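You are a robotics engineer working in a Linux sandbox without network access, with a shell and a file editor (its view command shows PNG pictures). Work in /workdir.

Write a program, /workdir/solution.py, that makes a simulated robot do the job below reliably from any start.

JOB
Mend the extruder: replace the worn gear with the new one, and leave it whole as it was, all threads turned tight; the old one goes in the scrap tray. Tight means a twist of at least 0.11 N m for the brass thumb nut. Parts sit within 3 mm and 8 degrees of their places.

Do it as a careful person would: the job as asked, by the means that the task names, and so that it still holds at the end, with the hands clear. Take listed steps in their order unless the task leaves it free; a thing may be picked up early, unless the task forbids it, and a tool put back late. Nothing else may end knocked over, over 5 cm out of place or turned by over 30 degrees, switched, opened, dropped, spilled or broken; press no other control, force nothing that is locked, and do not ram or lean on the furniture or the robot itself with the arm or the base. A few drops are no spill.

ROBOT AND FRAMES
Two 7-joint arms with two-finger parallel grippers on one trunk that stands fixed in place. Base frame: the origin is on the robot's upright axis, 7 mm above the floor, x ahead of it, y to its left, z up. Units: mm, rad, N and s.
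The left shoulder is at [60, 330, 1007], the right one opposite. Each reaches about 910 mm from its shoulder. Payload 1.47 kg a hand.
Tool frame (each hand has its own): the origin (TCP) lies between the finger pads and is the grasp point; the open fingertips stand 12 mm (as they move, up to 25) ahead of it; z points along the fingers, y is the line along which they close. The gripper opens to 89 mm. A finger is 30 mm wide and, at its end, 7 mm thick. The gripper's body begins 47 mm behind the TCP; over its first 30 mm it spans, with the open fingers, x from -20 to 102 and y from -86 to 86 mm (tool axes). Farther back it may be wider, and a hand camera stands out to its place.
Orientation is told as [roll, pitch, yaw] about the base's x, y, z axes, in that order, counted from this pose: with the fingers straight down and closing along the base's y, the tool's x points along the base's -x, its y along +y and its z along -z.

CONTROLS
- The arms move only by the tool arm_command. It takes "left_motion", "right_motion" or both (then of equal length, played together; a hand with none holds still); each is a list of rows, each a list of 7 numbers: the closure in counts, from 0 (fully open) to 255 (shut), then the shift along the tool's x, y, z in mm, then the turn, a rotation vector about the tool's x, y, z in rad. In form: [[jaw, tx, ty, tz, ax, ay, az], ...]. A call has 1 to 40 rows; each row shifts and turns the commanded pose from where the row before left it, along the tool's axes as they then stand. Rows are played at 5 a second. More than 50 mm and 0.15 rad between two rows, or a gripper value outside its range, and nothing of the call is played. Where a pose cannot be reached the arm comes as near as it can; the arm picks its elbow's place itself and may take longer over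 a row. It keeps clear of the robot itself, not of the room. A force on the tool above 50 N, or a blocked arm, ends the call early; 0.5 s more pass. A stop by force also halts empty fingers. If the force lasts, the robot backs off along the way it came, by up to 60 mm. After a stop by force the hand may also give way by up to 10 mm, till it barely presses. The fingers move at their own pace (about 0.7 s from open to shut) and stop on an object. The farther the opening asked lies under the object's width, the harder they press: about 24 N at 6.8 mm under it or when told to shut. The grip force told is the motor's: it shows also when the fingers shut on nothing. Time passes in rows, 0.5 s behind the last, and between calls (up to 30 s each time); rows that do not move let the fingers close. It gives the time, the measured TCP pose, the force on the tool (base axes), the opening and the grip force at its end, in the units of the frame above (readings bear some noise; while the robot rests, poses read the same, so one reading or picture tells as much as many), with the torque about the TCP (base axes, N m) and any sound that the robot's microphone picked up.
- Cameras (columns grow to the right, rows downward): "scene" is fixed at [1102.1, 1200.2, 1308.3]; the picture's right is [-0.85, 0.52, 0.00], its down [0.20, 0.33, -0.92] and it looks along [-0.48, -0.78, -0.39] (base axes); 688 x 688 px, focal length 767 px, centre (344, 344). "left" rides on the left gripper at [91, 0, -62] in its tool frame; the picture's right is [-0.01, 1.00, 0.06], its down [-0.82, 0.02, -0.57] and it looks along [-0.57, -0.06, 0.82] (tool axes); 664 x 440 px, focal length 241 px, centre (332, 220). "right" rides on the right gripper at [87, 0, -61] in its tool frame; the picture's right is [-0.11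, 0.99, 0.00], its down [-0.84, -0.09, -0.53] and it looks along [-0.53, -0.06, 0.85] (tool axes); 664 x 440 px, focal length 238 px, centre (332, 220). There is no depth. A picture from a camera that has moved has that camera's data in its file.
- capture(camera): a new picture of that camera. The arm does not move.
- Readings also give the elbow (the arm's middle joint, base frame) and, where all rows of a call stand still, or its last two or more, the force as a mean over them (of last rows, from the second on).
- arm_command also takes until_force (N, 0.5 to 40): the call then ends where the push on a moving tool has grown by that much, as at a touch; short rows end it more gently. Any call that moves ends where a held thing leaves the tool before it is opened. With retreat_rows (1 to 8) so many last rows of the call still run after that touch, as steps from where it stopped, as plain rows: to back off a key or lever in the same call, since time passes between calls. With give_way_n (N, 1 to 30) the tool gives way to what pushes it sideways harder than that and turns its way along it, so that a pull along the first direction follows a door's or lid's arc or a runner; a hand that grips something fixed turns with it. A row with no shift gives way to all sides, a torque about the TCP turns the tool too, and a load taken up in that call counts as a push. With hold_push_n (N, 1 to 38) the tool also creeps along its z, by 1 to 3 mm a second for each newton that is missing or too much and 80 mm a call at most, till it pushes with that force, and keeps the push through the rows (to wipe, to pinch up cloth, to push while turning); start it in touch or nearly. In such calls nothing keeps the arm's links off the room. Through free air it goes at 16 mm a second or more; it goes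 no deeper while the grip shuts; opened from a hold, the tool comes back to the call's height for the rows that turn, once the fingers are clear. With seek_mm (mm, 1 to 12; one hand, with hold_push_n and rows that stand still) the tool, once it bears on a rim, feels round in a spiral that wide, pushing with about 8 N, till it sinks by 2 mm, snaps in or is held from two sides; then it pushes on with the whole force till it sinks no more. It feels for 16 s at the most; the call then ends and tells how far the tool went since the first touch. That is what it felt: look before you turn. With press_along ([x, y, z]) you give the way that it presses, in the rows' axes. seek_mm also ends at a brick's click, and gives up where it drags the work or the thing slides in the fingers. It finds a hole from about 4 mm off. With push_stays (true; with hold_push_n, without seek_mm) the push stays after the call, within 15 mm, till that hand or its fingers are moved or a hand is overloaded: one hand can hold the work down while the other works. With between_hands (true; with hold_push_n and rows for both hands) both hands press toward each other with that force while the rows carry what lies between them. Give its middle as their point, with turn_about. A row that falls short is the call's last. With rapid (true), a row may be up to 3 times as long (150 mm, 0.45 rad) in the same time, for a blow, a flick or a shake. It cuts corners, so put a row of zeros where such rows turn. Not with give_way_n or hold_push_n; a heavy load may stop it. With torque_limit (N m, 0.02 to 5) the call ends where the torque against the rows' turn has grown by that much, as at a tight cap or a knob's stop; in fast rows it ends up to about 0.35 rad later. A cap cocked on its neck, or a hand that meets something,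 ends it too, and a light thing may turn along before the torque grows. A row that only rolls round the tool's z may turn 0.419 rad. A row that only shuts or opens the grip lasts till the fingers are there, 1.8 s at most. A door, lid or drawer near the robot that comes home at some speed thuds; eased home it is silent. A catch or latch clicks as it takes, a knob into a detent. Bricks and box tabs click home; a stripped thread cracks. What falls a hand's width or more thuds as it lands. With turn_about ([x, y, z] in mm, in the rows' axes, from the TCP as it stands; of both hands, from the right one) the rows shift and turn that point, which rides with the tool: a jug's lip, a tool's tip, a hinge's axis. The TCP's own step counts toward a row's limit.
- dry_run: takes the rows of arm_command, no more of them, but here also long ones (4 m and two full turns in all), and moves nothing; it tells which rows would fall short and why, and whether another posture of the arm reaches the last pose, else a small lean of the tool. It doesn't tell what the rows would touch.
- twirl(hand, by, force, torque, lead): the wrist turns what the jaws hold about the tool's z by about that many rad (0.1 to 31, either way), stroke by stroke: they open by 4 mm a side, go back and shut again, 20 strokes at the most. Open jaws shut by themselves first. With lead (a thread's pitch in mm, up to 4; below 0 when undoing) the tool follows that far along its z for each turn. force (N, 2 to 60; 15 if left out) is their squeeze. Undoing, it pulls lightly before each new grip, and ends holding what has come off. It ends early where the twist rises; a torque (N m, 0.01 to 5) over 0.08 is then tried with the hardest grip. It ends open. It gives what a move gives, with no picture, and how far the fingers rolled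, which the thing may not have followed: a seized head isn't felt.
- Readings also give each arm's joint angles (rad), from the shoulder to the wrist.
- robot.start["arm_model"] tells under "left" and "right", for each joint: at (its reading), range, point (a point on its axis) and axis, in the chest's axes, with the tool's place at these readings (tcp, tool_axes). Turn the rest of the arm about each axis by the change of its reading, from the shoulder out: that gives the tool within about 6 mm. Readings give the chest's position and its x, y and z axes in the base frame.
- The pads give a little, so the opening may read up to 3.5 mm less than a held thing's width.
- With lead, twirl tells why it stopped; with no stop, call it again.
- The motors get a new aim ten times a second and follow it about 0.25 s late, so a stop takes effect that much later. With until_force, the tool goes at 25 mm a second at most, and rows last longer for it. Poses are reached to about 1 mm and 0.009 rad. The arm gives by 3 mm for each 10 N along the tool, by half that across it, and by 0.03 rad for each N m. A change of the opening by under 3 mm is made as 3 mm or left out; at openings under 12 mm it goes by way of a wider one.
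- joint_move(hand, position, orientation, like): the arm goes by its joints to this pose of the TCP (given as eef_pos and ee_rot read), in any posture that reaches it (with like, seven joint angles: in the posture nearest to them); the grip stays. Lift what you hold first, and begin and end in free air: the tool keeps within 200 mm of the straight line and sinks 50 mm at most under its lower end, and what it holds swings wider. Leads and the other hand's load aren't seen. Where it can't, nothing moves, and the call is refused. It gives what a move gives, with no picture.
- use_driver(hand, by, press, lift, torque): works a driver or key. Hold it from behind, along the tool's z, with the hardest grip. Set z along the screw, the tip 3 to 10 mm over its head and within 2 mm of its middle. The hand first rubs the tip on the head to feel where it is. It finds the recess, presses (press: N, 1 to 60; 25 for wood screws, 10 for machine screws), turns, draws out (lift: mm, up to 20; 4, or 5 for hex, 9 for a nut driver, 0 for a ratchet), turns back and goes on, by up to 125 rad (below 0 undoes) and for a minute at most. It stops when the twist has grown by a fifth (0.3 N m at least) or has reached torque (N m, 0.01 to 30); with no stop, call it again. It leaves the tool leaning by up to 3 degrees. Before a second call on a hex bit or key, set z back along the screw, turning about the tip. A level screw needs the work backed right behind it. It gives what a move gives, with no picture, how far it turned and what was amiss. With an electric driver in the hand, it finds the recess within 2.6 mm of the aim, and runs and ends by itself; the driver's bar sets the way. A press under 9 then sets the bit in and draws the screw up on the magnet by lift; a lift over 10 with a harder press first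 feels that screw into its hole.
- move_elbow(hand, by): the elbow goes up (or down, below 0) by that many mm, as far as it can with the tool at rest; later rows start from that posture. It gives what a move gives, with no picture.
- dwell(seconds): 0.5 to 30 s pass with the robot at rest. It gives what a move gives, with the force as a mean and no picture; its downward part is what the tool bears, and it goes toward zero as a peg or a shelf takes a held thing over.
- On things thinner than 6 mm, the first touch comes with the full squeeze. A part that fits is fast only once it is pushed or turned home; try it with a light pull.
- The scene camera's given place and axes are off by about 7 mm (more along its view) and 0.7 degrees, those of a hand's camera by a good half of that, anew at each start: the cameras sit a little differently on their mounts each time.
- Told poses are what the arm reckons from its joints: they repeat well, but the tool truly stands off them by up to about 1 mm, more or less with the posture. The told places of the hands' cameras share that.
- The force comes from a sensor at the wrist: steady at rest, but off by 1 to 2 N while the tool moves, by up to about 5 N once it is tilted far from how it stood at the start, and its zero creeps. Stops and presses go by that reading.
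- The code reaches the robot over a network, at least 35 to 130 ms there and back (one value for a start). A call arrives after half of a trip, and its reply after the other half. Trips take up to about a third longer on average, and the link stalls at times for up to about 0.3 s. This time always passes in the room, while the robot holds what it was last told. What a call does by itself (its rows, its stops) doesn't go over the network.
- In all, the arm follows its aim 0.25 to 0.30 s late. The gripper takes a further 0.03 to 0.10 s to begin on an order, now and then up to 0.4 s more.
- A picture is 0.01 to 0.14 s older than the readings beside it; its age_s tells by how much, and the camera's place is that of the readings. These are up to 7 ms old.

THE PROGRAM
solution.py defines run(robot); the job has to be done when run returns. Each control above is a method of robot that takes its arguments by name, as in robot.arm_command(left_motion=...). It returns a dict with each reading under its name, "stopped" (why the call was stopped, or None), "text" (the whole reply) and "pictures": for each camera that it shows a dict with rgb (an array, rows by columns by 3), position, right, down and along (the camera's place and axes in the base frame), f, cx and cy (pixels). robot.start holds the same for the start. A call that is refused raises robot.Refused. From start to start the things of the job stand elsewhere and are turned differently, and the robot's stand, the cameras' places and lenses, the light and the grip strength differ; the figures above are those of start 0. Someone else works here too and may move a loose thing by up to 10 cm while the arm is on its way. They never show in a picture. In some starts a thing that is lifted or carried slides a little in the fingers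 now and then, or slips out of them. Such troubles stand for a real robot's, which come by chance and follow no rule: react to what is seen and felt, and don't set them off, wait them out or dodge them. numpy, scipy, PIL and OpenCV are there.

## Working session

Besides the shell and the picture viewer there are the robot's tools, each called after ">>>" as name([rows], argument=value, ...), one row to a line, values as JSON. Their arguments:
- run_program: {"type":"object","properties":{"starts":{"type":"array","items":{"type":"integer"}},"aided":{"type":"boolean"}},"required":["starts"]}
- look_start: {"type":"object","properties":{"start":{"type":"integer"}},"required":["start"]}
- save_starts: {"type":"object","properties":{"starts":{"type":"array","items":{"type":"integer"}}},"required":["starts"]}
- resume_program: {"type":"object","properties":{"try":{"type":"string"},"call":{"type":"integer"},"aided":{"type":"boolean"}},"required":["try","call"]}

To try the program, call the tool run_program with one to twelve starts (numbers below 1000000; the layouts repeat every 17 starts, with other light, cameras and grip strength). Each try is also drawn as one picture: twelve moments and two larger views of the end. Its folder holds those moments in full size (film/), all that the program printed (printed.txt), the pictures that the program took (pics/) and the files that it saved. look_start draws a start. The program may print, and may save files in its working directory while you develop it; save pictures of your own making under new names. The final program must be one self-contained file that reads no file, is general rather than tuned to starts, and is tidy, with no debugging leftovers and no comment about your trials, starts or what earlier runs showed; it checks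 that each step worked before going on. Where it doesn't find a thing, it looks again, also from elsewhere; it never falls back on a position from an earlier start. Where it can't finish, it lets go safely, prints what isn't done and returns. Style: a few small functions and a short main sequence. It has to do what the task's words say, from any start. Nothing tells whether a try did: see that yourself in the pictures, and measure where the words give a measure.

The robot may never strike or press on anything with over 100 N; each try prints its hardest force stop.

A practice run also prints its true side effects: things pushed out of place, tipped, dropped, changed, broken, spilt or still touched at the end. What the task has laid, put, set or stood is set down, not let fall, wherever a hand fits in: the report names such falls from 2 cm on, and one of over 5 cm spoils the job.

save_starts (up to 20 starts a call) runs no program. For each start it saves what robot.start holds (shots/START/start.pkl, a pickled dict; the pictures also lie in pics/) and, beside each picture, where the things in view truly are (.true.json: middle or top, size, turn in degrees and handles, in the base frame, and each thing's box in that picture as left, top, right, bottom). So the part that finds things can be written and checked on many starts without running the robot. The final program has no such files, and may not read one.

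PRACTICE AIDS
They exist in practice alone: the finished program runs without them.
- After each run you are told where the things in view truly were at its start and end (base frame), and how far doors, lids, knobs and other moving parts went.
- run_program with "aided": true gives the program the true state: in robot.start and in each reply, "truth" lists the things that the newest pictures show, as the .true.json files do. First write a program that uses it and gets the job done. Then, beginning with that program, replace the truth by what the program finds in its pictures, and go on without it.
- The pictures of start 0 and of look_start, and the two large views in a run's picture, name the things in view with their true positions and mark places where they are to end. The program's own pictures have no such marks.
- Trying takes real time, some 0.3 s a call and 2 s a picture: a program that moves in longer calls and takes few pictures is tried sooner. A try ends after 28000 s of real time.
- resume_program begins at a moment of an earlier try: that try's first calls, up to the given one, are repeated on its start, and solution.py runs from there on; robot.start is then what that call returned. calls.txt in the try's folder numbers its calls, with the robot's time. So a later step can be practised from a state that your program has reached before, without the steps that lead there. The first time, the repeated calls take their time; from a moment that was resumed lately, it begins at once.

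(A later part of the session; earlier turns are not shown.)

```bash
cd /workdir; wc -l dev/p_*.py; cat dev/build.sh; cat dev/p_hand.py
```

```text
  338 dev/p_aided.py
   38 dev/p_exp1.py
   14 dev/p_exp2.py
   30 dev/p_exp3.py
  183 dev/p_hand.py
  629 dev/p_job.py
   75 dev/p_log.py
  219 dev/p_see.py
 1526 total
cd /workdir; cat dev/p_hand.py dev/p_see.py dev/p_job.py $1 > solution.py; python3 -c "
import runpy; runpy.run_path('solution.py')"; wc -l solution.py
"""Swap the extruder's worn gear for the new one.

The thumb nuts, fan, cooler and cover are laid on bare bench, the worn gear goes in the scrap tray,
and the stack is built up again on the new gear. Things are found in the hand cameras' pictures.
"""

from dataclasses import dataclass, field, replace

import cv2
import numpy as np
from scipy import ndimage, stats
from scipy.optimize import least_squares
from scipy.spatial.transform import Rotation

PI = np.pi
UP = np.array([0.0, 0.0, 1.0])


class Failed(Exception):
    """The job cannot go on."""


    """A step went amiss and is worth another go."""


def turned(yaw):
    return Rotation.from_euler("z", yaw).as_matrix()


def heading(yaw):
    return np.stack([np.cos(yaw), np.sin(yaw)], -1)


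def wrap(angle, period=2 * PI):
    return (angle + period / 2) % period - period / 2


def gap(a, b):
    return np.linalg.norm(np.asarray(a)[..., :2] - np.asarray(b)[..., :2], axis=-1)


# ---------------------------------------------------------------- hands

FINGERS_DOWN = np.diag([-1.0, 1.0, -1.0])
ARM, WRIST_OUT, WRIST_UP = 640.0, 76.0, 246.5
WRIST_LIMIT = PI - 0.4
# Wrist rolls that put the hand's camera toward the shoulder, to the right, and away from the shoulder.
INWARD, RIGHTWARD, OUTWARD = -WRIST_LIMIT, PI / 2 - WRIST_LIMIT, PI - WRIST_LIMIT
STILL = [[0] * 6]


def tip_length(width):
    """How far the fingertips stand ahead of the TCP at this opening."""
    return np.interp(width, [0, 15, 37, 54, 72, 89], [25, 26, 25.2, 23, 18.8, 12.7])


class Hand:
    """One arm, worked with the fingers down; lean tilts them toward the side of the hand's camera."""

    def __init__(self, robot, side):
        self.robot, self.side, self.last = robot, side, robot.start
        self.shoulder = np.add(robot.start["chest position"], robot.start["arm_model"][side]["point"][0])
        self.jaw, self.holding, self.mount = 0, None, np.zeros(6)
        self.aim, self.aim_axes, self.lean = self.pos, self.axes, 0.0

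    def read(self, name):
        return np.array(self.last[f"{self.side}_{name}"])

    @property
    def pos(self):
        return self.read("eef_pos")

    @property
    def axes(self):
        return Rotation.from_euler("xyz", self.read("ee_rot")).as_matrix() @ FINGERS_DOWN

    @property
    def yaw(self):
        return self.read("ee_rot")[2]

    @property
    def roll(self):
        return self.read("joint angles")[6] * (1 if self.side == "left" else -1)

    def bearing(self, xy):
        xy = np.asarray(xy)
        return np.arctan2(xy[..., 1] - self.shoulder[1], xy[..., 0] - self.shoulder[0])

    def spare(self, xy, z):
        """How much farther out than xy the TCP could go at height z."""
        return np.sqrt(ARM**2 - (z + WRIST_UP - self.shoulder[2]) ** 2) + WRIST_OUT - gap(xy, self.shoulder)

    def within_reach(self, xy, z):
        return np.append(xy[:2] + min(0.0, self.spare(xy, z)) * heading(self.bearing(xy)), z)

    def wrist(self, xy, yaw):
        """The wrist's roll from the middle of its range for this yaw at this place."""
        return wrap(yaw - self.bearing(xy) + PI)

    def facing(self, xy, wrist):
        return self.bearing(xy) + wrist - PI

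    def note(self, reply, free=False):
        """Take a reply in, keep track of the commanded pose and of what is held, and return why it stopped."""
        self.last = reply
        short = any("out of reach" in key for key in reply)
        share = 0.5 if free and not short and not reply["stopped"] else 1.0
        off = Rotation.from_matrix(self.axes @ self.aim_axes.T).as_rotvec()
        self.aim = self.aim + share * (self.pos - self.aim)
        self.aim_axes = Rotation.from_rotvec(share * off).as_matrix() @ self.aim_axes
        if self.holding:
            self.holding.xy, self.holding.yaw = self.pos[:2], self.yaw + self.holding.twist
            if self.read("width") < self.holding.width - 6 or self.read("grip_force") < 3:
                name, self.holding = self.holding.name, None
                raise Again(f"the {name} slipped out of the fingers")
        if short:
            raise Again(f"the {self.side} arm fell short")
        return reply["stopped"]

    def play(self, rows, free=False, **how):
        rows = [[self.jaw, *map(float, row)] for row in rows]
        return self.note(self.robot.arm_command(**{self.side + "_motion": rows}, **how), free)

    def move(self, pos, yaw=None, lean=None, step=35, **how):
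        """Go straight to pos, rolling the way the wrist allows; returns why it stopped, if it did."""
        pos, start, lean = np.array(pos, float), self.aim, self.lean if lean is None else lean
        now, turn = np.arctan2(-self.aim_axes[0, 1], self.aim_axes[1, 1]), 0.0
        if yaw is not None:
            roll = self.roll + wrap(self.wrist(start, now) - self.roll)
            turn = self.wrist(pos, yaw) - roll + self.bearing(pos) - self.bearing(start)
        angles, change, self.lean = np.array([self.lean, now]), np.array([lean - self.lean, turn]), lean
        count = int(max(np.linalg.norm(pos - start) / step, np.linalg.norm(change) / 0.13)) + 1
        for first in range(0, count, 40):
            rows = []
            for done in np.arange(first + 1, min(first + 40, count) + 1) / count:
                to = start + done * (pos - start)
                axes = Rotation.from_euler("yz", angles + done * change).as_matrix() @ FINGERS_DOWN
                roll = Rotation.from_matrix(self.aim_axes.T @ axes).as_rotvec()
                rows.append([*(self.aim_axes.T @ (to - self.aim)), *roll])
                self.aim, self.aim_axes = to, axes
            if self.play(rows, free=True, **how):
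                return self.last["stopped"]
        return None

    def go(self, pos, yaw=None, lean=None, exact=False):
        """Move through free air."""
        for _ in range(3 if exact else 1):
            if self.move(pos, yaw, lean):
                raise Again(f"the {self.side} hand was stopped on its way")
            if gap(self.pos, pos) < 0.6 and (yaw is None or abs(wrap(self.yaw - yaw)) < 0.006):
                return

    def feel(self, z, force=4.0):
        """Go straight up or down to z; True if something was met first."""
        return bool(self.move([*self.aim[:2], z], step=4.5, until_force=force))

    def lower(self, z):
        if self.feel(z, 6):
            raise Again(f"the {self.side} hand met something on its way down")

    def open(self, width):
        self.holding = None
        self.jaw = int(np.clip((89.8 - width) / 0.355, 0, 255))
        self.play(STILL, free=True)

    def shut(self):
        self.jaw = 255
        self.play(STILL)
        return self.read("width")

    def twirl(self, **how):
        stop = self.note(self.robot.twirl(hand=self.side, **how))
        self.jaw = 255 if self.read("grip_force") > 3 else int((89.8 - self.read("width")) / 0.355)
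        return stop or ""

    def look(self):
        """A view from the hand at rest, blanked out from the row where a held part begins."""
        self.note(self.robot.dwell(seconds=0.5), free=True)
        view = View(self.robot.capture(camera=self.side)["pictures"][self.side], self.mount)
        if self.holding:
            view.rgb[int(view.project(self.pos + self.axes @ [self.holding.width / 2 + 4, 0, 34])[1]) :] = 0
        return view
```

```bash
cd /workdir; cat dev/p_see.py
```

```text
# ---------------------------------------------------------------- seeing

# Bounds of a pixel's tone: log of red over green, of green over blue and of brightness, less the bench's own.
COLOURS = {
    "wood": [((-0.08, -0.11, -1.1), (0.08, 0.13, 0.4))],
    "grey": [((-0.36, -0.6, -9), (0.0, -0.1, 9)), ((-0.3, -0.6, -9), (-0.08, -0.04, 9))],
    "white": [((-0.36, -0.6, -0.25), (0.0, -0.08, 9))],
    "orange": [((0.23, -0.03, -9), (0.7, 2, 9))],
    "red": [((0.42, -1, -9), (2, 0.14, 9)), ((0.56, -1, -9), (2, 0.45, 9))],
    "green": [((-2, -0.22, -9), (-0.3, 0.35, 9)), ((-2, -0.22, -9), (-0.5, 0.6, 9))],
    "brass": [((-0.5, 0.4, -9), (0.26, 2, 9)), ((-0.25, 0.17, -9), (0.26, 2, 9)), ((-0.3, -0.2, 0.2), (-0.06, 2, 9))],
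    "rusty": [((-0.25, -0.6, -9), (0.25, -0.05, -0.4)), ((0.1, -0.3, -9), (0.45, 0.3, -0.55))],
}
COLOURS["grey or orange"] = COLOURS["grey"] + COLOURS["orange"]
UPRIGHT, LYING, INVERTED = "upright", "on its side", "on its head"
RIM_POINTS = 96
MOUNT_SPREAD = [4, 4, 4, 0.007, 0.007, 0.007]


class View:
    """A picture from a hand's camera; mount corrects that camera's told place and axes."""

    def __init__(self, picture, mount):
        self.f, self.centre = picture["f"], np.array([picture["cx"], picture["cy"]]) - 0.5
        self.place, self.mount = np.array(picture["position"]), mount
        self.axes = np.array([picture[key] for key in ("right", "down", "along")])
        self.rgb = cv2.GaussianBlur(picture["rgb"].astype(np.float32), (0, 0), 0.8)
        log = np.log(self.rgb + 15)
        tone = np.dstack([log[..., 0] - log[..., 1], log[..., 1] - log[..., 2], log.mean(2)])
        some = tone[: len(tone) * 2 // 3 : 2, ::2].reshape(-1, 3)
        warm = some[some[:, 0] + some[:, 1] > min(0.15, np.median(some[:, 0] + some[:, 1]))]
        wood = np.median(warm[warm[:, 2] >= np.percentile(warm[:, 2], 65)], axis=0)
        self.tone, self.masks = tone - wood + np.float32([0, 0, 0.1]), {}

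    def project(self, points):
        seen = ((points - self.place) @ self.axes.T - self.mount[:3]) @ Rotation.from_rotvec(self.mount[3:]).as_matrix()
        return self.f * seen[..., :2] / np.maximum(seen[..., 2:], 1) + self.centre

    def mask(self, colour):
        if colour not in self.masks:
            within = [cv2.inRange(self.tone, *bounds) for bounds in COLOURS[colour]]
            self.masks[colour] = np.max(within, axis=0) / np.float32(255)
        return self.masks[colour]

    def ignore(self, thing):
        """Wipe a thing off the mask of its colour, so that nothing else is taken for it."""
        top = thing.rim()[0] * [1.2, 1.2, 1]
        outline = self.project(thing.to_base(np.vstack([top, top - UP]))).clip(-9999, 9999)
        cv2.fillConvexPoly(self.mask(thing.colour), cv2.convexHull(outline.round().astype(np.int32)), 0)

    def plan(self, colour, xy, z):
        """For a table of places at height z: how far each shows this colour."""
        return sample(self.mask(colour), self.project(at_height(xy, z)))


def sample(image, pixels):
    return cv2.remap(image, np.clip(pixels, -9, 9999).astype(np.float32), None, cv2.INTER_LINEAR)


def at_height(xy, z):
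    return np.dstack([xy, np.full(xy.shape[:2], z)])


def square(half, cell):
    steps = np.arange(-int(half / cell), int(half / cell) + 1) * cell
    return np.stack(np.meshgrid(steps, steps, indexing="ij"), -1)


@dataclass(eq=False)
class Thing:
    """An upright box or cylinder that stands at xy, with its foot at z."""

    name: str
    colour: str
    size: np.ndarray
    round: bool
    xy: np.ndarray = None
    z: float = 0.0
    yaw: float = 0.0
    collar: float = 0.0  # the height of a narrower piece at its foot

    @property
    def width(self):
        return self.size[0]

    @property
    def top(self):
        return self.z + self.size[2]

    def to_base(self, shares):
        """Points given as shares of its size, in the base frame."""
        return (shares * self.size) @ turned(self.yaw).T + [*self.xy, self.z]

    def to_own(self, xy):
        return (xy - self.xy) @ turned(self.yaw)[:2, :2]

    def outside(self, xy):
        """How far places lie outside its footprint."""
        own = self.to_own(xy)
        return np.linalg.norm(own, axis=-1) - self.width / 2 if self.round else (abs(own) - self.size[:2] / 2).max(-1)

    def rim(self):
        """Points round its top, as shares of its size, and the rim's direction at each."""
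        angles = (np.arange(RIM_POINTS) + 0.5) * 2 * PI / RIM_POINTS
        points = np.c_[np.cos(angles), np.sin(angles), 0 * angles]
        if not self.round:
            points /= abs(points).max(1, keepdims=True)
        return points / 2 + UP, np.cross(UP, points if self.round else np.trunc(points))


def search(view, thing, radius, allowed=lambda xy: True, turn=PI / 4):
    """The likeliest place and turn of a thing near where it was, by its colour and shape; None if it is not there."""
    cell = max(1.0, thing.width / 32)
    grid, patch = thing.xy + square(radius + thing.width, cell), square(0.8 * thing.width + 8, cell)
    seen = view.plan(thing.colour, grid, thing.top - thing.size[2] / 4)
    away = gap(grid, thing.xy)
    handicap = np.where(allowed(grid) & (away <= radius), 0.1 * away / max(radius, 100), 9)
    best, found = 0.5, None
    for yaw in [0] if thing.round else np.arange(-turn, turn, 0.07):
        out = replace(thing, xy=0, yaw=thing.yaw + yaw).outside(patch)
        inner, ring = out < 0, (out > 3) & (out < 7 + thing.width / 15)
        score = cv2.filter2D(seen, -1, inner / inner.sum() - 0.8 * ring / ring.sum()) - handicap
        if score.max() > best:
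            best, found = score.max(), replace(thing, xy=grid.reshape(-1, 2)[score.argmax()], yaw=thing.yaw + yaw)
    return found


def edges(view, thing, reach):
    """Those points of a thing's rim that have an edge within reach pixels, their normals, where that edge is,
    and their weights: an edge against the thing's own side counts for less than one against the background."""
    points, along = thing.rim()
    pixels, ahead, below = (view.project(thing.to_base(points + step)) for step in (0, 0.01 * along, -UP))
    normals = (ahead - pixels)[:, ::-1] * [-1, 1]
    normals /= np.linalg.norm(normals, axis=1, keepdims=True) + 1e-9
    steps = np.arange(-reach - 3, reach + 3.1, 0.25)
    lines = pixels[:, None] + steps[:, None] * normals[:, None]
    rgb, own = np.sqrt(sample(view.rgb, lines)), sample(view.mask(thing.colour), lines) > 0.5
    change = rgb[:, 16:-8] - rgb[:, 8:-16]
    fall = np.minimum(-change, rgb[:, :-24] - rgb[:, 16:-8]).sum(2) / 1.7
    side_shows = ((below - pixels) * normals).sum(1, keepdims=True) > 2
    contrast = np.where(side_shows, -change.sum(2) / 1.7, np.linalg.norm(change, axis=2))
    fitting = np.where(side_shows, fall, contrast * ~own[:, 20:-4]) * own[:, 4:-20]
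    good, best = (fitting.max(1) > 0.7) & rgb.any(axis=2).all(axis=1), fitting.argmax(1)[:, None]
    peak = np.maximum(contrast - 0.6 * np.take_along_axis(contrast, best, 1), 0)
    peak = (peak * (abs(np.arange(peak.shape[1]) - best) < 6))[good]
    offsets, weights = peak @ steps[12:-12] / peak.sum(1), np.where(side_shows[:, 0], 0.3, 1)
    return points[good], normals[good], pixels[good] + offsets[:, None] * normals[good], weights[good] / weights.mean()


def misfit(view, thing, points, normals, pixels, weights):
    return ((view.project(thing.to_base(points)) - pixels) * normals).sum(1), weights


def fit(views, build, guess, spread, reaches=(7, 4, 2, 2)):
    """Adjust numbers till the things that build makes of them lie on their edges in all views."""
    numbers = guess = np.array(guess, float)
    for reach in reaches:
        found = [(view, i, edges(view, thing, reach)) for view in views for i, thing in enumerate(build(numbers))]

        def errors(trial):
            things = build(trial)
            off, weights = np.hstack([misfit(view, things[i], *seen) for view, i, seen in found])
            cost = weights * np.log1p((4 * off / reach) ** 2)
            return np.append(np.sign(off) * np.sqrt(cost), (trial - guess) / spread)

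        numbers = least_squares(errors, numbers, x_scale=spread).x
    return build(numbers)


def match(view, thing):
    """The share of a thing's outline that lies on edges of its colour."""
    off, weights = misfit(view, thing, *edges(view, thing, 2))
    return weights[abs(off) < 1.3].sum() / RIM_POINTS


def find(view, thing, radius, allowed=lambda xy: True, stretch=1e-4):
    """Bring a thing's place up to date from a view; False if the view does not show it."""
    def build(numbers):
        return [replace(thing, xy=numbers[:2], yaw=numbers[2], size=numbers[3] * thing.size)]

    guesses, rough = [[*thing.xy, thing.yaw, 1]], search(view, thing, radius, allowed)
    if rough:
        slant = (rough.xy - view.place[:2]) / (view.place[2] - thing.top) * thing.size[2] / 4
        guesses += [[*rough.xy + step * slant, rough.yaw, 1] for step in (0, -1, 1)]
    fits = [fit([view], build, guess, [20, 20, 1e-4 if thing.round else 0.5, stretch])[0] for guess in guesses]
    best = max(fits, key=lambda one: match(view, one))
    if match(view, best) < 0.4:
        return False
    thing.xy, thing.yaw, thing.size = best.xy, best.yaw, best.size
    return True


def posture(view, thing):
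    """How a cylinder rests, going by whether and where its dark bore shows on top."""
    top = thing.to_base(UP)
    size = round(0.28 * thing.width * view.f / np.linalg.norm(view.place - top))
    ring = cv2.circle(np.zeros((2 * size + 1,) * 2, np.uint8), (size, size), size, 1)
    light, pixels = np.log(view.rgb[..., 0] + 15), view.project(top) + square(size, 0.5)
    dark = sample(cv2.erode(light, ring) - light, pixels)
    if dark.max() < 0.35:
        return LYING
    upright, inverted = gap(view.project(top + [0 * UP, thing.collar * UP]), pixels.reshape(-1, 2)[dark.argmax()])
    return INVERTED if inverted < upright else UPRIGHT


def groove_yaw(view, thing):
    """The yaw of a lying cylinder's axis, along which its grooves run."""
    patch = square(thing.width / 2, 0.4)
    rgb = sample(view.rgb, view.project(at_height(thing.xy + patch, thing.z + thing.width)))
    slope_x, slope_y = np.gradient(np.sqrt(rgb.sum(2)))
    weights = np.exp(-((gap(patch, [0, 0]) / (0.25 * thing.width)) ** 2))
    return np.angle((weights * np.exp(2j * np.arctan2(slope_y, slope_x))).sum()) / 2 + PI / 2


def ground_height(views, places):
    """The height at which two views agree best on where there is bare wood."""
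    return max(range(700, 1000, 3), key=lambda z: np.corrcoef([v.plan("wood", places, z).ravel() for v in views])[0, 1])
```

```bash
cd /workdir; sed -n 1,330p dev/p_job.py
```

```text
# ---------------------------------------------------------------- the work and the bench

BASE = np.array([130.0, 110.0, 8.0])
BODY_TOP, STUD_TOP, NUT_TOP = 60.0, 107.0, 113.2
STUD_OFFSET, PITCH = 19.0, 0.7
TRAY_FLOOR, TRAY_WALL = 3.5, 6.5
TIGHT = 0.16
REACHING_LEAN, TIPPING_LEAN = 0.5, 1.15
CELL = 4.0
GRID = np.stack(np.meshgrid(np.arange(300, 950, CELL), np.arange(-600, 700, CELL), indexing="ij"), -1)


@dataclass(eq=False)
class Part(Thing):
    level: float = 0.0  # its foot over the bench when fitted, for an extruder of nominal size
    stud: int = 0  # +1 or -1 for a nut
    hang: float = 2.5  # its foot under the fingertips when held
    twist: float = 0.0  # its yaw less the hand's when held
    best_twist: float = 0.0  # the same for the grip that suits it, give or take half a turn
    fitted: bool = True
    posture: str = UPRIGHT
    barred: list = field(default_factory=list)  # yaws at which the fingers met something on their way to it

    @property
    def opening(self):
        return self.width + (11 if self.round else 18)

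    @property
    def shift(self):
        """How far along the pads the hand stands off its middle: a part to be tipped is held at their corner."""
        return 0 if self.posture == UPRIGHT else -9

    def grip_height(self, foot):
        return foot + self.hang + tip_length(self.width)


def make_part(name, colour, width, height, **more):
    return Part(name, colour, np.array([width, width, height], float), width < 30, **more)


def seated(base, part):
    """The part as it sits on the extruder."""
    xy = base.to_base(np.array([1, 1, 0]) * STUD_OFFSET * part.stud / BASE)[:2]
    return replace(part, xy=xy, z=base.z + part.level * base.width / BASE[0], yaw=base.yaw)


def lookup(table, xy):
    return ndimage.map_coordinates(table, np.moveaxis((xy - GRID[0, 0]) / CELL, -1, 0), order=1, mode="nearest")


def nearest(things, xy):
    return np.min([thing.outside(xy) for thing in things], axis=0, initial=999)


class Bench:
    """What stands where, and where there is room for a part and for the hand."""

    def __init__(self):
        self.nuts = [
            make_part("thumb nut", "brass", 17.3, 13.2, level=100, stud=stud, hang=3, collar=4) for stud in (1, -1)
        ]
        self.plates = [
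            make_part("fan", "grey", 50, 11, level=89, best_twist=PI / 2),
            make_part("cooler", "grey", 50, 12, level=77, hang=2),
            make_part("cover", "orange", 50, 17, level=60, best_twist=PI / 2, hang=4),
        ]
        self.hub = make_part("hub", "white", 17.7, 0.1, level=99.8)
        self.worn = make_part("worn gear", "rusty", 15, 15.3, level=60, hang=4)
        self.new = make_part("new gear", "brass", 15, 15.3, level=60, hang=4, fitted=False)
        self.parts = self.nuts + self.plates + [self.worn, self.new]
        self.base = Thing("extruder", "grey or orange", BASE, False)
        # A tray is known by its rim.
        self.spares = make_part("spares tray", "green", 95, 0.1, level=14)
        self.scrap = make_part("scrap tray", "red", 120, 0.1, level=28)
        self.trays = [self.spares, self.scrap]
        self.bare = np.zeros(GRID.shape[:2])

    def height(self, level):
        return self.base.z + level * self.base.width / BASE[0]

    @property
    def high(self):
        """The TCP's height at which a held part clears the extruder."""
        return self.height(NUT_TOP) + 47

    @property
    def halfway(self):
        """The TCP's height at which a held part clears all else; the arms reach farther there."""
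        return self.high - 55

    def tray_at(self, xy):
        return next((tray for tray in self.trays if tray.outside(xy) < 0), None)

    @property
    def stack(self):
        """The extruder's body and the plates that are on it."""
        top = max([self.height(BODY_TOP)] + [seated(self.base, plate).top for plate in self.plates if plate.fitted])
        return replace(self.base, size=np.array([60, 60, top - self.base.z]))

    def on_base(self, part):
        return self.base.outside(part.xy) < 0.4 * part.width

    def resting(self, part, xy):
        """The part as it rests at xy: in a tray, on the extruder's base or on the bench."""
        part = replace(part, xy=xy)
        part.z = self.base.top if self.on_base(part) else self.base.z + TRAY_FLOOR * bool(self.tray_at(xy))
        return part

    def note_bare(self, view):
        """Count a view's votes on where the bench is bare; the rows with the fingers in them do not vote against."""
        near = gap(GRID, view.place) < 1.8 * (view.place[2] - self.base.z)
        column, row = np.moveaxis(view.project(at_height(GRID, self.base.z)) / view.centre, -1, 0)
        clear = (abs(column - 1) < 1) & (abs(row - 0.6) < 0.6)
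        self.bare += near * np.where(view.plan("wood", GRID, self.base.z) > 0.5, 3, -2 * clear)

    def loose(self, but):
        return [part for part in self.parts if not part.fitted and part is not but and part.xy is not None]

    def rooms(self, part):
        """Tables of how far each place lies from anything at all, from tall things, and from the bench's edge."""
        bare = ndimage.binary_opening(ndimage.binary_closing(self.bare > 0, iterations=2), iterations=3)
        columns = np.flatnonzero(bare.any(0))
        slope, first = stats.siegelslopes(bare.argmax(0)[columns], columns)
        off_bench = np.arange(len(bare))[:, None] < first + slope * np.arange(bare.shape[1]) + 3
        known = nearest([self.base, *self.trays, *self.loose(part)], GRID)
        clutter = ~bare & ~off_bench & (known > 12)
        bulky = ndimage.binary_opening(clutter, np.ones((11, 11)))
        low, tall, edge = (ndimage.distance_transform_edt(~mask) * CELL for mask in (clutter, bulky, off_bench))
        return np.minimum(low, known), np.minimum(tall - 10, self.stack.outside(GRID)), edge

    @staticmethod
    def clearance(low, tall, xy, yaw, opening, leaning=False):
        """How far the fingers and the gripper's body stay from things, with the hand down at xy."""
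        ahead, aside = heading(yaw), heading(yaw + PI / 2)
        fingers = [(low, x, y * (opening / 2 + 8)) for x in (-15, 0, 15) for y in (-1, -0.6, 0.6, 1)]
        body = [(tall, x, y * (60 + opening / 3)) for x in (-40, 0, 40) for y in np.linspace(-1, 1, 5)]
        camera = [(tall, x, y) for x in (-80, -120) for y in (-45, 0, 45)]
        back = [(low, x, y) for x in (45, 80, 120) for y in (-30, 0, 30) if leaning]
        points = fingers + body + camera + back
        return np.min([lookup(room, xy + x * ahead + y * aside) for room, x, y in points], axis=0)

    def free_spot(self, part, hands, leaning=False):
        """A place on bare bench that these hands reach, with no part on the way, and the first hand's yaw there."""
        low, tall, edge = self.rooms(part)
        free = (low > 0.6 * part.width + 3) & (edge > 0.5 * part.width + 18)
        free &= np.all([hand.spare(GRID, self.halfway) > 5 for hand in hands], axis=0)
        free[::2] = free[:, ::2] = False
        if not free.any():
            raise Failed(f"there is no room for the {part.name}")
        xy = GRID[free]
        wrists = np.linspace(-0.3, 0.3, 4) if leaning else np.linspace(0.2 - WRIST_LIMIT, WRIST_LIMIT - 0.2, 21)
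        yaws = np.array([hand.facing(xy[:, None], wrists) for hand in hands])
        rooms = np.minimum(self.clearance(low, tall, xy[:, None], yaws, part.opening, leaning), 16 if part.stud else 22)
        rooms[0] -= abs(wrists - hands[0].roll)
        way = nearest(self.loose(part), np.linspace(self.base.xy, xy, 8)).min(0)
        score = rooms.max(2).min(0) - gap(xy, self.base.xy) / 40 + np.minimum(way, 40) / 5
        score += np.minimum(low[free] - 0.7 * part.width, 18) / 2 + np.minimum(edge[free], 80 + 30 * part.round) / 10
        best = np.argmax(score + sum(np.minimum(hand.spare(xy, self.high), 10) for hand in hands) / 5)
        return xy[best], yaws[0, best, rooms[0, best].argmax()]

    def best_grip(self, hand, part):
        """The hand's yaw for taking a loose part, and how far it has to stand off its middle along the pads."""
        low, tall, _ = self.rooms(part)
        if self.tray_at(part.xy):
            low = -self.tray_at(part.xy).outside(GRID) - TRAY_WALL
        elif self.on_base(part):
            low = tall
        turn = np.arange(-PI, PI, PI / 24 if part.round else PI / 2)
        turn, shift = (table.ravel() for table in np.meshgrid(turn, [0, -5, 5, -9, 9]))
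        yaw = part.yaw - part.best_twist + turn
        wrist = hand.wrist(part.xy, yaw)
        room = self.clearance(low, tall, part.xy + shift[:, None] * heading(yaw), yaw, part.opening)
        score = 3 * np.minimum(room, 2) + 0.1 * np.minimum(room, 15) - 0.4 * abs(shift - part.shift)
        score -= 2 * (wrist > OUTWARD) + 99 * sum(abs(wrap(yaw - barred, PI)) < 0.6 for barred in part.barred[-2:])
        if hand.spare(part.xy, self.halfway) < -1:
            score -= 30 * abs(wrist)
        elif part.posture != UPRIGHT:
            score -= 2 * abs(wrist) + 8 * (part.posture == LYING) * abs(np.sin(turn))
        elif part.round:
            score -= 0.3 * abs(wrist - OUTWARD) if part.stud else 0.1 * abs(wrist - INWARD)
        else:
            on_seat = hand.wrist(self.base.xy, yaw + self.base.yaw - part.yaw)
            score -= 5 * abs(np.sin(turn)) + 3 * (on_seat > OUTWARD) + 20 * (abs(on_seat) > WRIST_LIMIT + 0.1)
        best = np.argmax(np.where(abs(wrist) < WRIST_LIMIT, score, -np.inf))
        return yaw[best], shift[best]

    def see(self, view, thing, radius):
        """Bring a tray's or a loose part's place up to date; False if the view does not show it."""
        if thing in self.trays:
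            return find(view, thing, radius, stretch=0.05)
        others = self.loose(thing) + [seated(self.base, nut) for nut in self.nuts if nut.fitted]
        for other in others:
            view.ignore(other)

        def allowed(xy):
            ground = (lookup(self.bare, xy) > 0) | (nearest([self.base, *self.trays], xy) < 15)
            return ground & (nearest(others, xy) > 3)

        def beside(xy):
            return self.stack.outside(xy) > thing.width / 2 - 10

        low, found = self.resting(thing, thing.xy), []
        if find(view, low, radius, lambda xy: allowed(xy) & beside(xy)):
            low = self.resting(low, low.xy)
            found += [low] if find(view, low, 15, beside) and beside(low.xy) else []
        if gap(thing.xy, self.base.xy) < 60:
            perched = [replace(thing, z=z) for z in (self.stack.top, self.height(STUD_TOP))]
            found += [one for one in perched if find(view, one, 50, allowed) and self.stack.outside(one.xy) < 0]
        if found:
            best = max(found, key=lambda one: match(view, one))
            thing.xy, thing.z, thing.yaw = best.xy, best.z, best.yaw
        return bool(found)


# ---------------------------------------------------------------- the steps

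PARK_HEIGHT = 1170
LOOKOUTS = [(420, 200), (440, -100), (400, 60), (340, 300)]


class Job:
    def __init__(self, robot):
        self.left, self.right, self.bench = Hand(robot, "left"), Hand(robot, "right"), Bench()
        self.working, self.views = self.left, []

    def rise(self, hand):
        """Come up to where the hand clears the extruder."""
        high = self.bench.high
        if hand.pos[2] < high - 5:
            if hand.spare(hand.aim, high) < -1:
                hand.go([*hand.aim[:2], max(hand.aim[2], self.bench.halfway - 5)])
            hand.go(hand.within_reach(hand.aim, high))
        if hand.lean and not hand.holding:
            hand.go(hand.aim, lean=0)

    def park(self, hand):
        self.rise(hand)
        hand.go(hand.within_reach([min(hand.aim[0], 400), hand.aim[1]], PARK_HEIGHT))
        xy = hand.shoulder[:2] * [1, 1.25] + [300, 0]
        hand.go([*xy, PARK_HEIGHT], hand.facing(xy, RIGHTWARD))

    def over(self, hand, xy, yaw, extra=0):
        """Bring a hand high over a place, with the other hand out of the way."""
        if hand is not self.working:
            self.park(self.working)
            self.working = hand
            way_in = hand.within_reach([400, xy[1]], PARK_HEIGHT)
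            hand.go(way_in, hand.facing(way_in, RIGHTWARD))
        self.rise(hand)
        hand.go(hand.within_reach(xy, self.bench.high + extra), yaw)

    def straight_over(self, hand, xy, yaw):
        """The same, but lower or leaning if that is what it takes to get right over the place."""
        self.over(hand, xy, yaw)
        if hand.spare(xy, self.bench.high) < 0:
            hand.go([*xy, self.bench.halfway], lean=REACHING_LEAN if hand.spare(xy, self.bench.halfway) < -1 else None)

    def hand_for(self, xy):
        """The left hand if it reaches down there, else whichever is nearer to reaching."""
        return max((self.left, self.right), key=lambda hand: min(0, hand.spare(xy, self.bench.halfway)))

    def find_extruder(self):
        """Look over the bench: its rough height is where two views agree, the extruder is grey under orange."""
        hand, base = self.left, self.bench.base
        self.park(self.right)
        for xy in LOOKOUTS:
            hand.go(hand.within_reach(xy, PARK_HEIGHT - 20), hand.facing(xy, INWARD))
            self.views.append(hand.look())
            if len(self.views) < 2:
                continue
            base.xy, base.z = np.array([600.0, 200.0]), ground_height(self.views[:2], square(250, 4) + [600, 50])
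            for view in self.views:
                def under_cover(xy):
                    orange = view.plan("orange", xy, self.bench.height(70))
                    return (cv2.blur(orange, (25, 25)) > 0.03) & (hand.spare(xy, self.bench.high) > -40)
                rough = search(view, base, 400, under_cover, PI / 2)
                if rough:
                    base.xy, base.yaw = rough.xy, rough.yaw
                    return
        raise Failed("the extruder is nowhere to be seen")

    def measure_extruder(self):
        """Fit the extruder's place and size, and how the left camera truly sits, to looks from all round."""
        hand, bench, base = self.left, self.bench, self.bench.base
        hand.open(89)
        views, roughs = [], []
        for wrist, extra in ((INWARD, 80), (INWARD, 0), (RIGHTWARD, 0), (OUTWARD, 0)):
            self.over(hand, base.xy - extra / 2 * heading(hand.bearing(base.xy)), hand.facing(base.xy, wrist), extra)
            views.append(hand.look())
            roughs.append(search(views[-1], base, 120, turn=PI / 2) or base)
            base.xy = roughs[-1].xy

        def build(numbers):
            hand.mount[:] = numbers[5:]
            plate = replace(base, xy=numbers[:2], z=numbers[2], yaw=numbers[3], size=numbers[4] * BASE)
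            marks = [replace(seated(plate, mark), size=numbers[4] * mark.size) for mark in [bench.hub, *bench.nuts]]
            return [plate, *marks]

        spread = [20, 20, 30, 0.5, 0.05, *MOUNT_SPREAD]
        for yaw in [rough.yaw + quarter for rough in roughs for quarter in (0, PI / 2)]:
            guess = [*(roughs[1].xy + roughs[3].xy) / 2, base.z, yaw, 0.97, *np.zeros(6)]
            (plate,) = fit(views, lambda numbers: build(numbers)[:1], guess, spread, (16, 10, 6, 3))
            guess = [*plate.xy, plate.z, plate.yaw, plate.width / BASE[0], *np.zeros(6)]
            things = fit(views + self.views, build, guess, spread, (12, 8, 5, 3, 2))
            if min(np.mean([match(view, thing) for thing in things]) for view in views) > 0.5:
                break
        else:
            hand.mount[:] = 0
            raise Again("the looks at the extruder do not agree")
        bench.base = things[0]
        self.views += views
        for part in [bench.hub, *bench.parts]:
            part.size = part.size * bench.base.width / BASE[0]

    def see_extruder(self, yaw):
        """Look at the extruder from above, note where it stands now, and return the view."""
        hand, base = self.left, self.bench.base
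        for look_yaw, extra in ((yaw, 0), (hand.facing(base.xy, INWARD), 80), (hand.facing(base.xy, OUTWARD), 80)):
            self.over(hand, base.xy, look_yaw, extra)
            view, before = hand.look(), base.xy
            if find(view, base, 120):
                if extra or gap(before, base.xy) > 20:
                    raise Again("the extruder has been moved")
                return view
        raise Failed("the extruder is nowhere to be seen")

    def touch_nut(self, nut):
        """How far a nut's top is felt to lie over where a tight nut's should."""
```

```bash
cd /workdir; sed -n 331,700p dev/p_job.py; cat dev/p_log.py
```

```text
        hand, xy = self.left, seated(self.bench.base, nut).xy
        self.rise(hand)
        hand.shut()
        hand.go([*xy, self.bench.high - 5], exact=True)
        top = self.bench.height(NUT_TOP) + tip_length(0)
        if not hand.feel(top - 25, 3):
            raise Again("the thumb nut was not felt")
        return hand.pos[2] - top

    def feel_height(self):
        """Correct the heights as seen by a touch."""
        hand, bench = self.left, self.bench
        off = self.touch_nut(max(bench.nuts, key=lambda nut: hand.spare(seated(bench.base, nut).xy, bench.high)))
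        self.see_extruder(hand.facing(bench.base.xy, OUTWARD))
        bench.base.z += off
        hand.mount[:3] += self.views[0].axes @ (off * UP)
        for view in self.views:
            bench.note_bare(view)

    def find_trays(self):
        bench = self.bench
        for tray in bench.trays:
            tray.xy, tray.z = np.array([600.0, 0.0]), bench.base.z + tray.level
            if not any(bench.see(view, tray, 400) for view in self.views[1::-1] + self.views[2:]):
                self.locate(self.left, tray)
        bench.new.xy, bench.new.z = bench.spares.xy, bench.base.z + TRAY_FLOOR
        bench.see(self.views[1], bench.new, 55)

    def draw_nearer(self):
        """Slide the extruder a little toward the arm if a nut is out of reach."""
        hand, bench = self.left, self.bench
        short = -min(hand.spare(seated(bench.base, nut).xy, bench.high) for nut in bench.nuts)
        if short > 0:
            self.straddle(bench.plates[-1])
            hand.shut()
            hand.move(hand.aim - min(short + 5, 35) * turned(hand.bearing(bench.base.xy))[:, 0], step=3)
            bench.base.xy = hand.pos[:2]
            hand.open(bench.plates[-1].opening)

    def straddle(self, part, wrist=INWARD, raised=0):
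        """Put the left hand's open fingers round a part that sits on the extruder."""
        hand, bench = self.left, self.bench

        def yaw():
            if part.stud:
                return hand.facing(seated(bench.base, part).xy, wrist)
            middle = hand.facing(bench.base.xy, RIGHTWARD)
            return middle + wrap(bench.base.yaw - part.best_twist - middle, PI)

        self.rise(hand)
        hand.open(70)
        view = self.see_extruder(yaw())
        seat = seated(bench.base, part)
        seat.z += raised
        if part.stud:
            find(view, seat, 4)
        hand.open(part.opening)
        hand.go([*seat.xy, bench.high - 10], yaw(), exact=True)
        hand.lower(part.grip_height(seat.z))

    def take_off(self, part):
        hand = self.left
        self.straddle(part)
        if abs(hand.shut() - part.width) > 3.5:
            raise Again(f"the fingers missed the {part.name}")
        if part.stud:
            stops = (hand.twirl(by=-31, lead=-PITCH, torque=0.6, force=20) for _ in range(5))
            if not any("come off" in stop for stop in stops):
                raise Again("the thumb nut did not come off")
        part.yaw, part.posture = self.bench.base.yaw, UPRIGHT
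        hand.holding, part.twist, part.fitted = part, part.yaw - hand.yaw, False
        if hand.feel(part.grip_height(self.bench.height(STUD_TOP) + 6), 10):
            hand.open(part.opening)
            raise Again(f"the {part.name} is stuck")

    def locate(self, hand, thing, yaw=None):
        """Find a tray or a loose part: from over where it was, then from higher up and from other sides."""
        looks = [(thing.xy, yaw, 0, 120)] * (yaw is not None)
        looks += [(thing.xy, hand.facing(thing.xy, wrist), 60, 220) for wrist in (OUTWARD, RIGHTWARD, INWARD)]
        looks += [(xy, hand.facing(xy, INWARD), 120, 450) for xy in LOOKOUTS[:2]]
        for xy, look_yaw, extra, radius in looks:
            self.over(hand, xy, look_yaw, extra)
            view = hand.look()
            for tray in self.bench.trays:
                if tray is not thing and gap(tray.xy, thing.xy) < 110:
                    self.bench.see(view, tray, 110)
            if self.bench.see(view, thing, radius):
                return
        raise Failed(f"the {thing.name} is nowhere to be seen")

    def aim_camera(self, hand, part):
        """Work out where a hand's camera truly sits from three looks at the same part."""
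        sightings = []
        for wrist, back in ((OUTWARD, 0), (INWARD, 0), (INWARD, 100)):
            self.over(hand, part.xy - back * heading(hand.bearing(part.xy)), hand.facing(part.xy, wrist))
            view = hand.look()
            if self.bench.see(view, part, 25):
                sightings.append((view, view.project(part.to_base(UP))))

        def errors(numbers):
            hand.mount[:3] = numbers[2:]
            return np.hstack([view.project([*numbers[:2], part.top]) - at for view, at in sightings] + [hand.mount / 20])

        result = least_squares(errors, [*part.xy, 0, 0, 0])
        if len(sightings) < 2 or result.cost > 3:
            hand.mount[:] = 0
            raise Again(f"the looks at the {part.name} do not agree")
        part.xy = result.x[:2]

    def close_in(self, hand, part):
        """Bring the open fingers just over a loose part, by a close look; returns their shift along the pads."""
        bench, before = self.bench, replace(part)
        yaw, shift = bench.best_grip(hand, part)
        self.straight_over(hand, part.xy, yaw)
        hand.open(part.opening)
        if hand.feel(min(part.grip_height(part.z) + 40, bench.high), 6):
            part.barred.append(yaw)
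            raise Again(f"the hand met something over the {part.name}")
        view = hand.look()
        if not bench.see(view, part, 10) and not search(view, part, 5):
            raise Again(f"the {part.name} is no longer there")
        if part.round and not hand.lean:
            part.posture = posture(view, part)
            part.yaw = groove_yaw(view, part) if part.posture == LYING else part.yaw
        turn = wrap(part.yaw - before.yaw, PI)
        if part.posture != before.posture or abs(turn) > 0.4:
            raise Again(f"the {part.name} rests {part.posture} and needs another grip")
        part.twist = part.yaw - yaw - turn
        hand.go([*(part.xy + shift * heading(yaw + turn)), hand.aim[2] - 6], yaw + turn, exact=True)
        return shift

    def pick(self, hand, part):
        """Grip a loose part; one that is too close to something is first moved clear."""
        if not hand.mount.any():
            self.aim_camera(hand, part)
        shift = self.close_in(hand, part)
        met = hand.feel(part.grip_height(part.z) + 8 * hand.lean, 3)
        part.barred += [hand.yaw] * met
        if hand.pos[2] - tip_length(part.width) > part.top - 2:
            raise Again(f"the fingers did not get down to the {part.name}")
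        if abs(hand.shut() - part.width) > (5.5 if part.round else 3.5):
            raise Again(f"the fingers missed the {part.name}")
        hand.holding, part.barred = part, []
        if met or shift != part.shift or part.posture == LYING and abs(np.sin(part.twist)) > 0.3:
            self.move_clear(hand, part)
            raise Again(f"the {part.name} had to be moved clear")

    def move_clear(self, hand, part):
        """Slide the held part to the middle of its tray, or else put it on a free spot."""
        tray = self.bench.tray_at(part.xy)
        if tray:
            hand.go(hand.aim + 3 * UP)
            hand.move([*tray.xy, hand.aim[2]], step=4, until_force=4)
            hand.feel(part.grip_height(part.z), 3)
            hand.open(part.opening)
        else:
            self.set_aside(hand)

    def set_down(self, hand, xy, yaw, lean=None):
        part, floor = hand.holding, self.bench.resting(hand.holding, xy).z
        self.straight_over(hand, xy, yaw)
        if lean:
            hand.go(hand.aim, lean=lean)
        hand.feel(part.grip_height(floor) - 9, 3)
        if hand.pos[2] > part.grip_height(floor) + 12:
            self.bench.bare[gap(GRID, xy) < 25] = 0
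            raise Again(f"the place for the {part.name} is not free")
        part.z = floor
        hand.open(part.opening)
        self.rise(hand)

    def set_aside(self, *hands, lean=None):
        """Put what the first hand holds on a free spot that all these hands reach."""
        hand = hands[0]
        self.set_down(hand, *self.bench.free_spot(hand.holding, hands, lean or hand.lean), lean)

    def get(self, hand, part):
        """End with the part upright in this hand; what only the other hand reaches goes by way of the bench."""
        bench = self.bench
        if not part.fitted and not self.working.holding:
            taker = hand if hand.spare(part.xy, bench.halfway) > 0 else self.hand_for(part.xy)
            taker = self.left if bench.on_base(part) else taker
            self.rise(taker)
            taker.open(70)
            self.locate(taker, part, bench.best_grip(taker, part)[0])
            seat = seated(bench.base, part)
            part.fitted = gap(part.xy, seat.xy) < 7 and abs(part.z - seat.z) < 10
            if taker.spare(part.xy, bench.halfway) < (-110 if taker is self.hand_for(part.xy) else 0):
                raise Again(f"the {part.name} is out of the {taker.side} hand's reach")
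            if not part.fitted:
                self.pick(taker, part)
        if part.fitted:
            self.take_off(part)
        if self.working.lean or part.posture != UPRIGHT:
            self.set_aside(self.working, lean=self.working.lean or TIPPING_LEAN)
            raise Again(f"the {part.name} had to be fetched nearer or tipped over")
        if self.working is not hand:
            self.set_aside(self.working, hand)
            self.get(hand, part)

    def lay_aside(self, part):
        self.get(self.left, part)
        self.set_aside(self.left)

    def scrap(self, part):
        tray = self.bench.scrap
        hand = self.hand_for(tray.xy)
        self.get(hand, part)
        self.locate(hand, tray, hand.facing(tray.xy, INWARD))
        xy = hand.within_reach(tray.xy, self.bench.halfway)[:2]
        self.set_down(hand, xy, self.bench.best_grip(hand, replace(part, xy=xy))[0])
        self.locate(hand, part, hand.yaw)
        if self.bench.tray_at(part.xy) is not tray:
            raise Again(f"the {part.name} is not in the scrap tray")

    def put_on(self, part):
        hand, bench = self.left, self.bench
        self.get(hand, part)
        if part.round:
            middle = hand.facing(bench.base.xy, RIGHTWARD)
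            yaw = hand.facing(bench.base.xy, OUTWARD) if part.stud else middle + wrap(bench.base.yaw - middle, PI)
            part.twist = bench.base.yaw - yaw
        self.see_extruder(bench.base.yaw - part.twist)
        seat = seated(bench.base, part)
        z = part.grip_height(seat.z)
        hand.go([*seat.xy, part.grip_height(bench.height(STUD_TOP) + 14)], seat.yaw - part.twist, exact=True)
        met = hand.feel(z - 5)
        if hand.pos[2] > z + 5.3:
            hand.play(STILL * 3, hold_push_n=8, seek_mm=6)
        elif met and not part.stud:
            hand.play(STILL * 3, hold_push_n=8)
        if not met or not z - 4 < hand.pos[2] < z + 11 or (part.stud and not self.start_thread()):
            self.rise(hand)
            self.lay_aside(part)
            raise Again(f"the {part.name} did not go on")
        hand.open(part.opening)
        part.fitted = True
        hand.feel(part.grip_height(bench.height(STUD_TOP) + 14), 10)

    def start_thread(self):
        """Give the held nut half a turn on its stud; True if it then stands a light pull."""
        hand = self.left
        hand.play([[0, 0, 0, 0, 0, 0.3]] * 10, hold_push_n=4)
        start = hand.pos
        hand.feel(start[2] + 8, 9)
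        caught = hand.pos[2] < start[2] + 2.5
        if caught:
            hand.move(start + 0.5 * UP)
        return caught

    def tighten(self, nut):
        if not nut.fitted:
            self.put_on(nut)
        self.straddle(nut, OUTWARD, 3.5)
        stops = (self.left.twirl(by=31, lead=PITCH, torque=TIGHT) for _ in range(4))
        if not any("torque asked for" in stop for stop in stops):
            nut.fitted = self.left.read("width") > nut.width / 2
            raise Again("the thumb nut did not come tight")
        if self.touch_nut(nut) > 2:
            raise Again("the thumb nut stopped short of its seat")

    def attempt(self, step, *parts):
        for _ in range(16):
            try:
                return step(*parts)
            except Again as trouble:
                print(f"Trying again: {trouble}.")
                if not self.working.holding and self.working.jaw == 255:
                    self.working.open(self.working.read("width") + 10)
        raise Failed("it went amiss too often")

    def stand_clear(self):
        """Set down what is still held and take the hand out of the way."""
        hand = self.working
        if hand.holding:
            self.set_aside(hand)
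        self.park(hand)


def carry_out(job, robot, steps):
    for done, step in enumerate(steps):
        try:
            job.attempt(*step)
        except (Failed, robot.Refused) as trouble:
            left = [" ".join([step.__name__, *(part.name for part in parts)]) for step, *parts in steps[done:]]
            print(f"Stopped: {trouble}. Not done: {', '.join(left).replace('_', ' ')}.")
            return


def run(robot):
    job = Job(robot)
    bench = job.bench
    steps = [(job.find_extruder,), (job.measure_extruder,), (job.feel_height,), (job.find_trays,), (job.draw_nearer,)]
    steps += [(job.lay_aside, part) for part in bench.nuts + bench.plates]
    steps += [(job.scrap, bench.worn)]
    steps += [(job.put_on, part) for part in [bench.new, *bench.plates[::-1], *bench.nuts]]
    steps += [(job.tighten, nut) for nut in bench.nuts]
    carry_out(job, robot, steps)
    carry_out(job, robot, [(job.stand_clear,)])


# ---- dev only
import pickle, time, functools, builtins
class _Spy:
    def __init__(s, robot):
        s.r=robot; s.start=robot.start; s.Refused=robot.Refused; s.log=[]; s.n=0; s.last=robot.start
        s.log.append(('start',{},s.small(robot.start)))
    def small(s,r):
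        r=dict(r); r['pictures']={c:dict(p,rgb=cv2.imencode('.png',p['rgb'],[cv2.IMWRITE_PNG_COMPRESSION,1])[1].tobytes()) for c,p in r.get('pictures',{}).items()}
        if 'truth' in r: r['truth']=[t for t in r['truth'] if any(w in t['name'] for w in ('gear','extruder','cool','nut','tray'))]
        return r
    def __getattr__(s, name):
        f=getattr(s.r,name)
        def call(**k):
            r=f(**k); s.n+=1; s.last=r
            s.log.append((name,k,s.small(r)))
            if name=='capture': s.log.append(('print',{},'LOOK '+'/'.join(_ST)))
            for key in r:
                if not key.startswith(('left_','right_','chest','clock','stopped','pictures','truth','text','taken','strokes','fingers rolled','left joints','right joints','head pan')): print('  KEY',key,r[key])
            st=r.get('stopped')
            if st and 'changed by as much' not in st: print('  STOP',st[:150])
            if name=='twirl': print('  twirl',r.get('fingers rolled'),r['left_eef_pos'])
            return r
        return call
    def save(s):
        for n,k,r in s.log:
            if isinstance(r,dict):
                for p in r.get('pictures',{}).values(): p['rgb']=cv2.imencode('.webp',cv2.imdecode(np.frombuffer(p['rgb'],np.uint8),1),[cv2.IMWRITE_WEBP_QUALITY,101])[1].tobytes()
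        pickle.dump(s.log,open('log.pkl','wb'))
_ST=[]
def _trace(cls,name,show=True):
    f=getattr(cls,name)
    @functools.wraps(f)
    def g(self,*a,**k):
        tag=name+''.join(':'+(x.name if hasattr(x,'name') else x.side) for x in a if hasattr(x,'name') or hasattr(x,'side'))
        _ST.append(tag)
        if show: _say('>',tag)
        try:
            r=f(self,*a,**k)
            if isinstance(r,(float,bool,np.bool_,tuple)): _say('<',tag,*(r if isinstance(r,tuple) else [r]))
            return r
        finally: _ST.pop()
    setattr(cls,name,g)
for _n in [n for n in vars(Job) if not n.startswith('_') and n not in('rise','over','hand_for','attempt','park')]: _trace(Job,_n,_n not in('get','see_extruder','straddle'))
for _n in ('free_spot','best_grip'): _trace(Bench,_n,False)
_TN={'thumb nut':'brass thumb nut','fan':'cooling fan','hub':'cooling fan','cooler':'finned cooler','cover':'gear cover'}
_find=find
def find(view,thing,*a,**k):
    ok=_find(view,thing,*a,**k)
    T=[t for t in SPY.last.get('truth',[]) if t['name']==_TN.get(thing.name,thing.name) and 'centre' in t]
    e=''
    if T:
        t=min(T,key=lambda t:gap(t['centre'],thing.xy)); e='err %s dz %.1f yaw %.1f tilt %s'%((thing.xy-t['centre'][:2]).round(1),thing.z-t['foot_top_z'][0],0 if thing.round else np.degrees(wrap(thing.yaw-np.radians(t['yaw']),PI/2)),t['tilt'])
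    _say('   find',thing.name,ok,thing.xy.round(1),'w %.1f m %.2f'%(thing.width,match(view,thing)),e)
    return ok
_feel=Hand.feel
def feel(self,z,*a,**k):
    r=_feel(self,z,*a,**k)
    if r: _say('   met',round(self.pos[2]-z,1),'short of aim')
    return r
Hand.feel=feel
def _say(*a,loud=False):
    m=' '.join(str(np.round(x,2)) if isinstance(x,(np.ndarray,float)) else str(x) for x in a)
    SPY.log.append(('print',{},m)); _OUT.write('[%d] %s\n'%(SPY.n,m)); _OUT.flush()
    if loud and not m.startswith('  '): builtins.print('[%d]'%SPY.n,m)
_run=run
def run(robot):
    global SPY,_OUT
    SPY=_Spy(robot); _OUT=open('trace.txt','w')
    globals()['print']=lambda *a:_say(*a,loud=True)
    try: _run(SPY)
    except Exception as e:
        import traceback; _say(traceback.format_exc()); builtins.print('[%d] EXC'%SPY.n,repr(e))
    finally: SPY.save()
```

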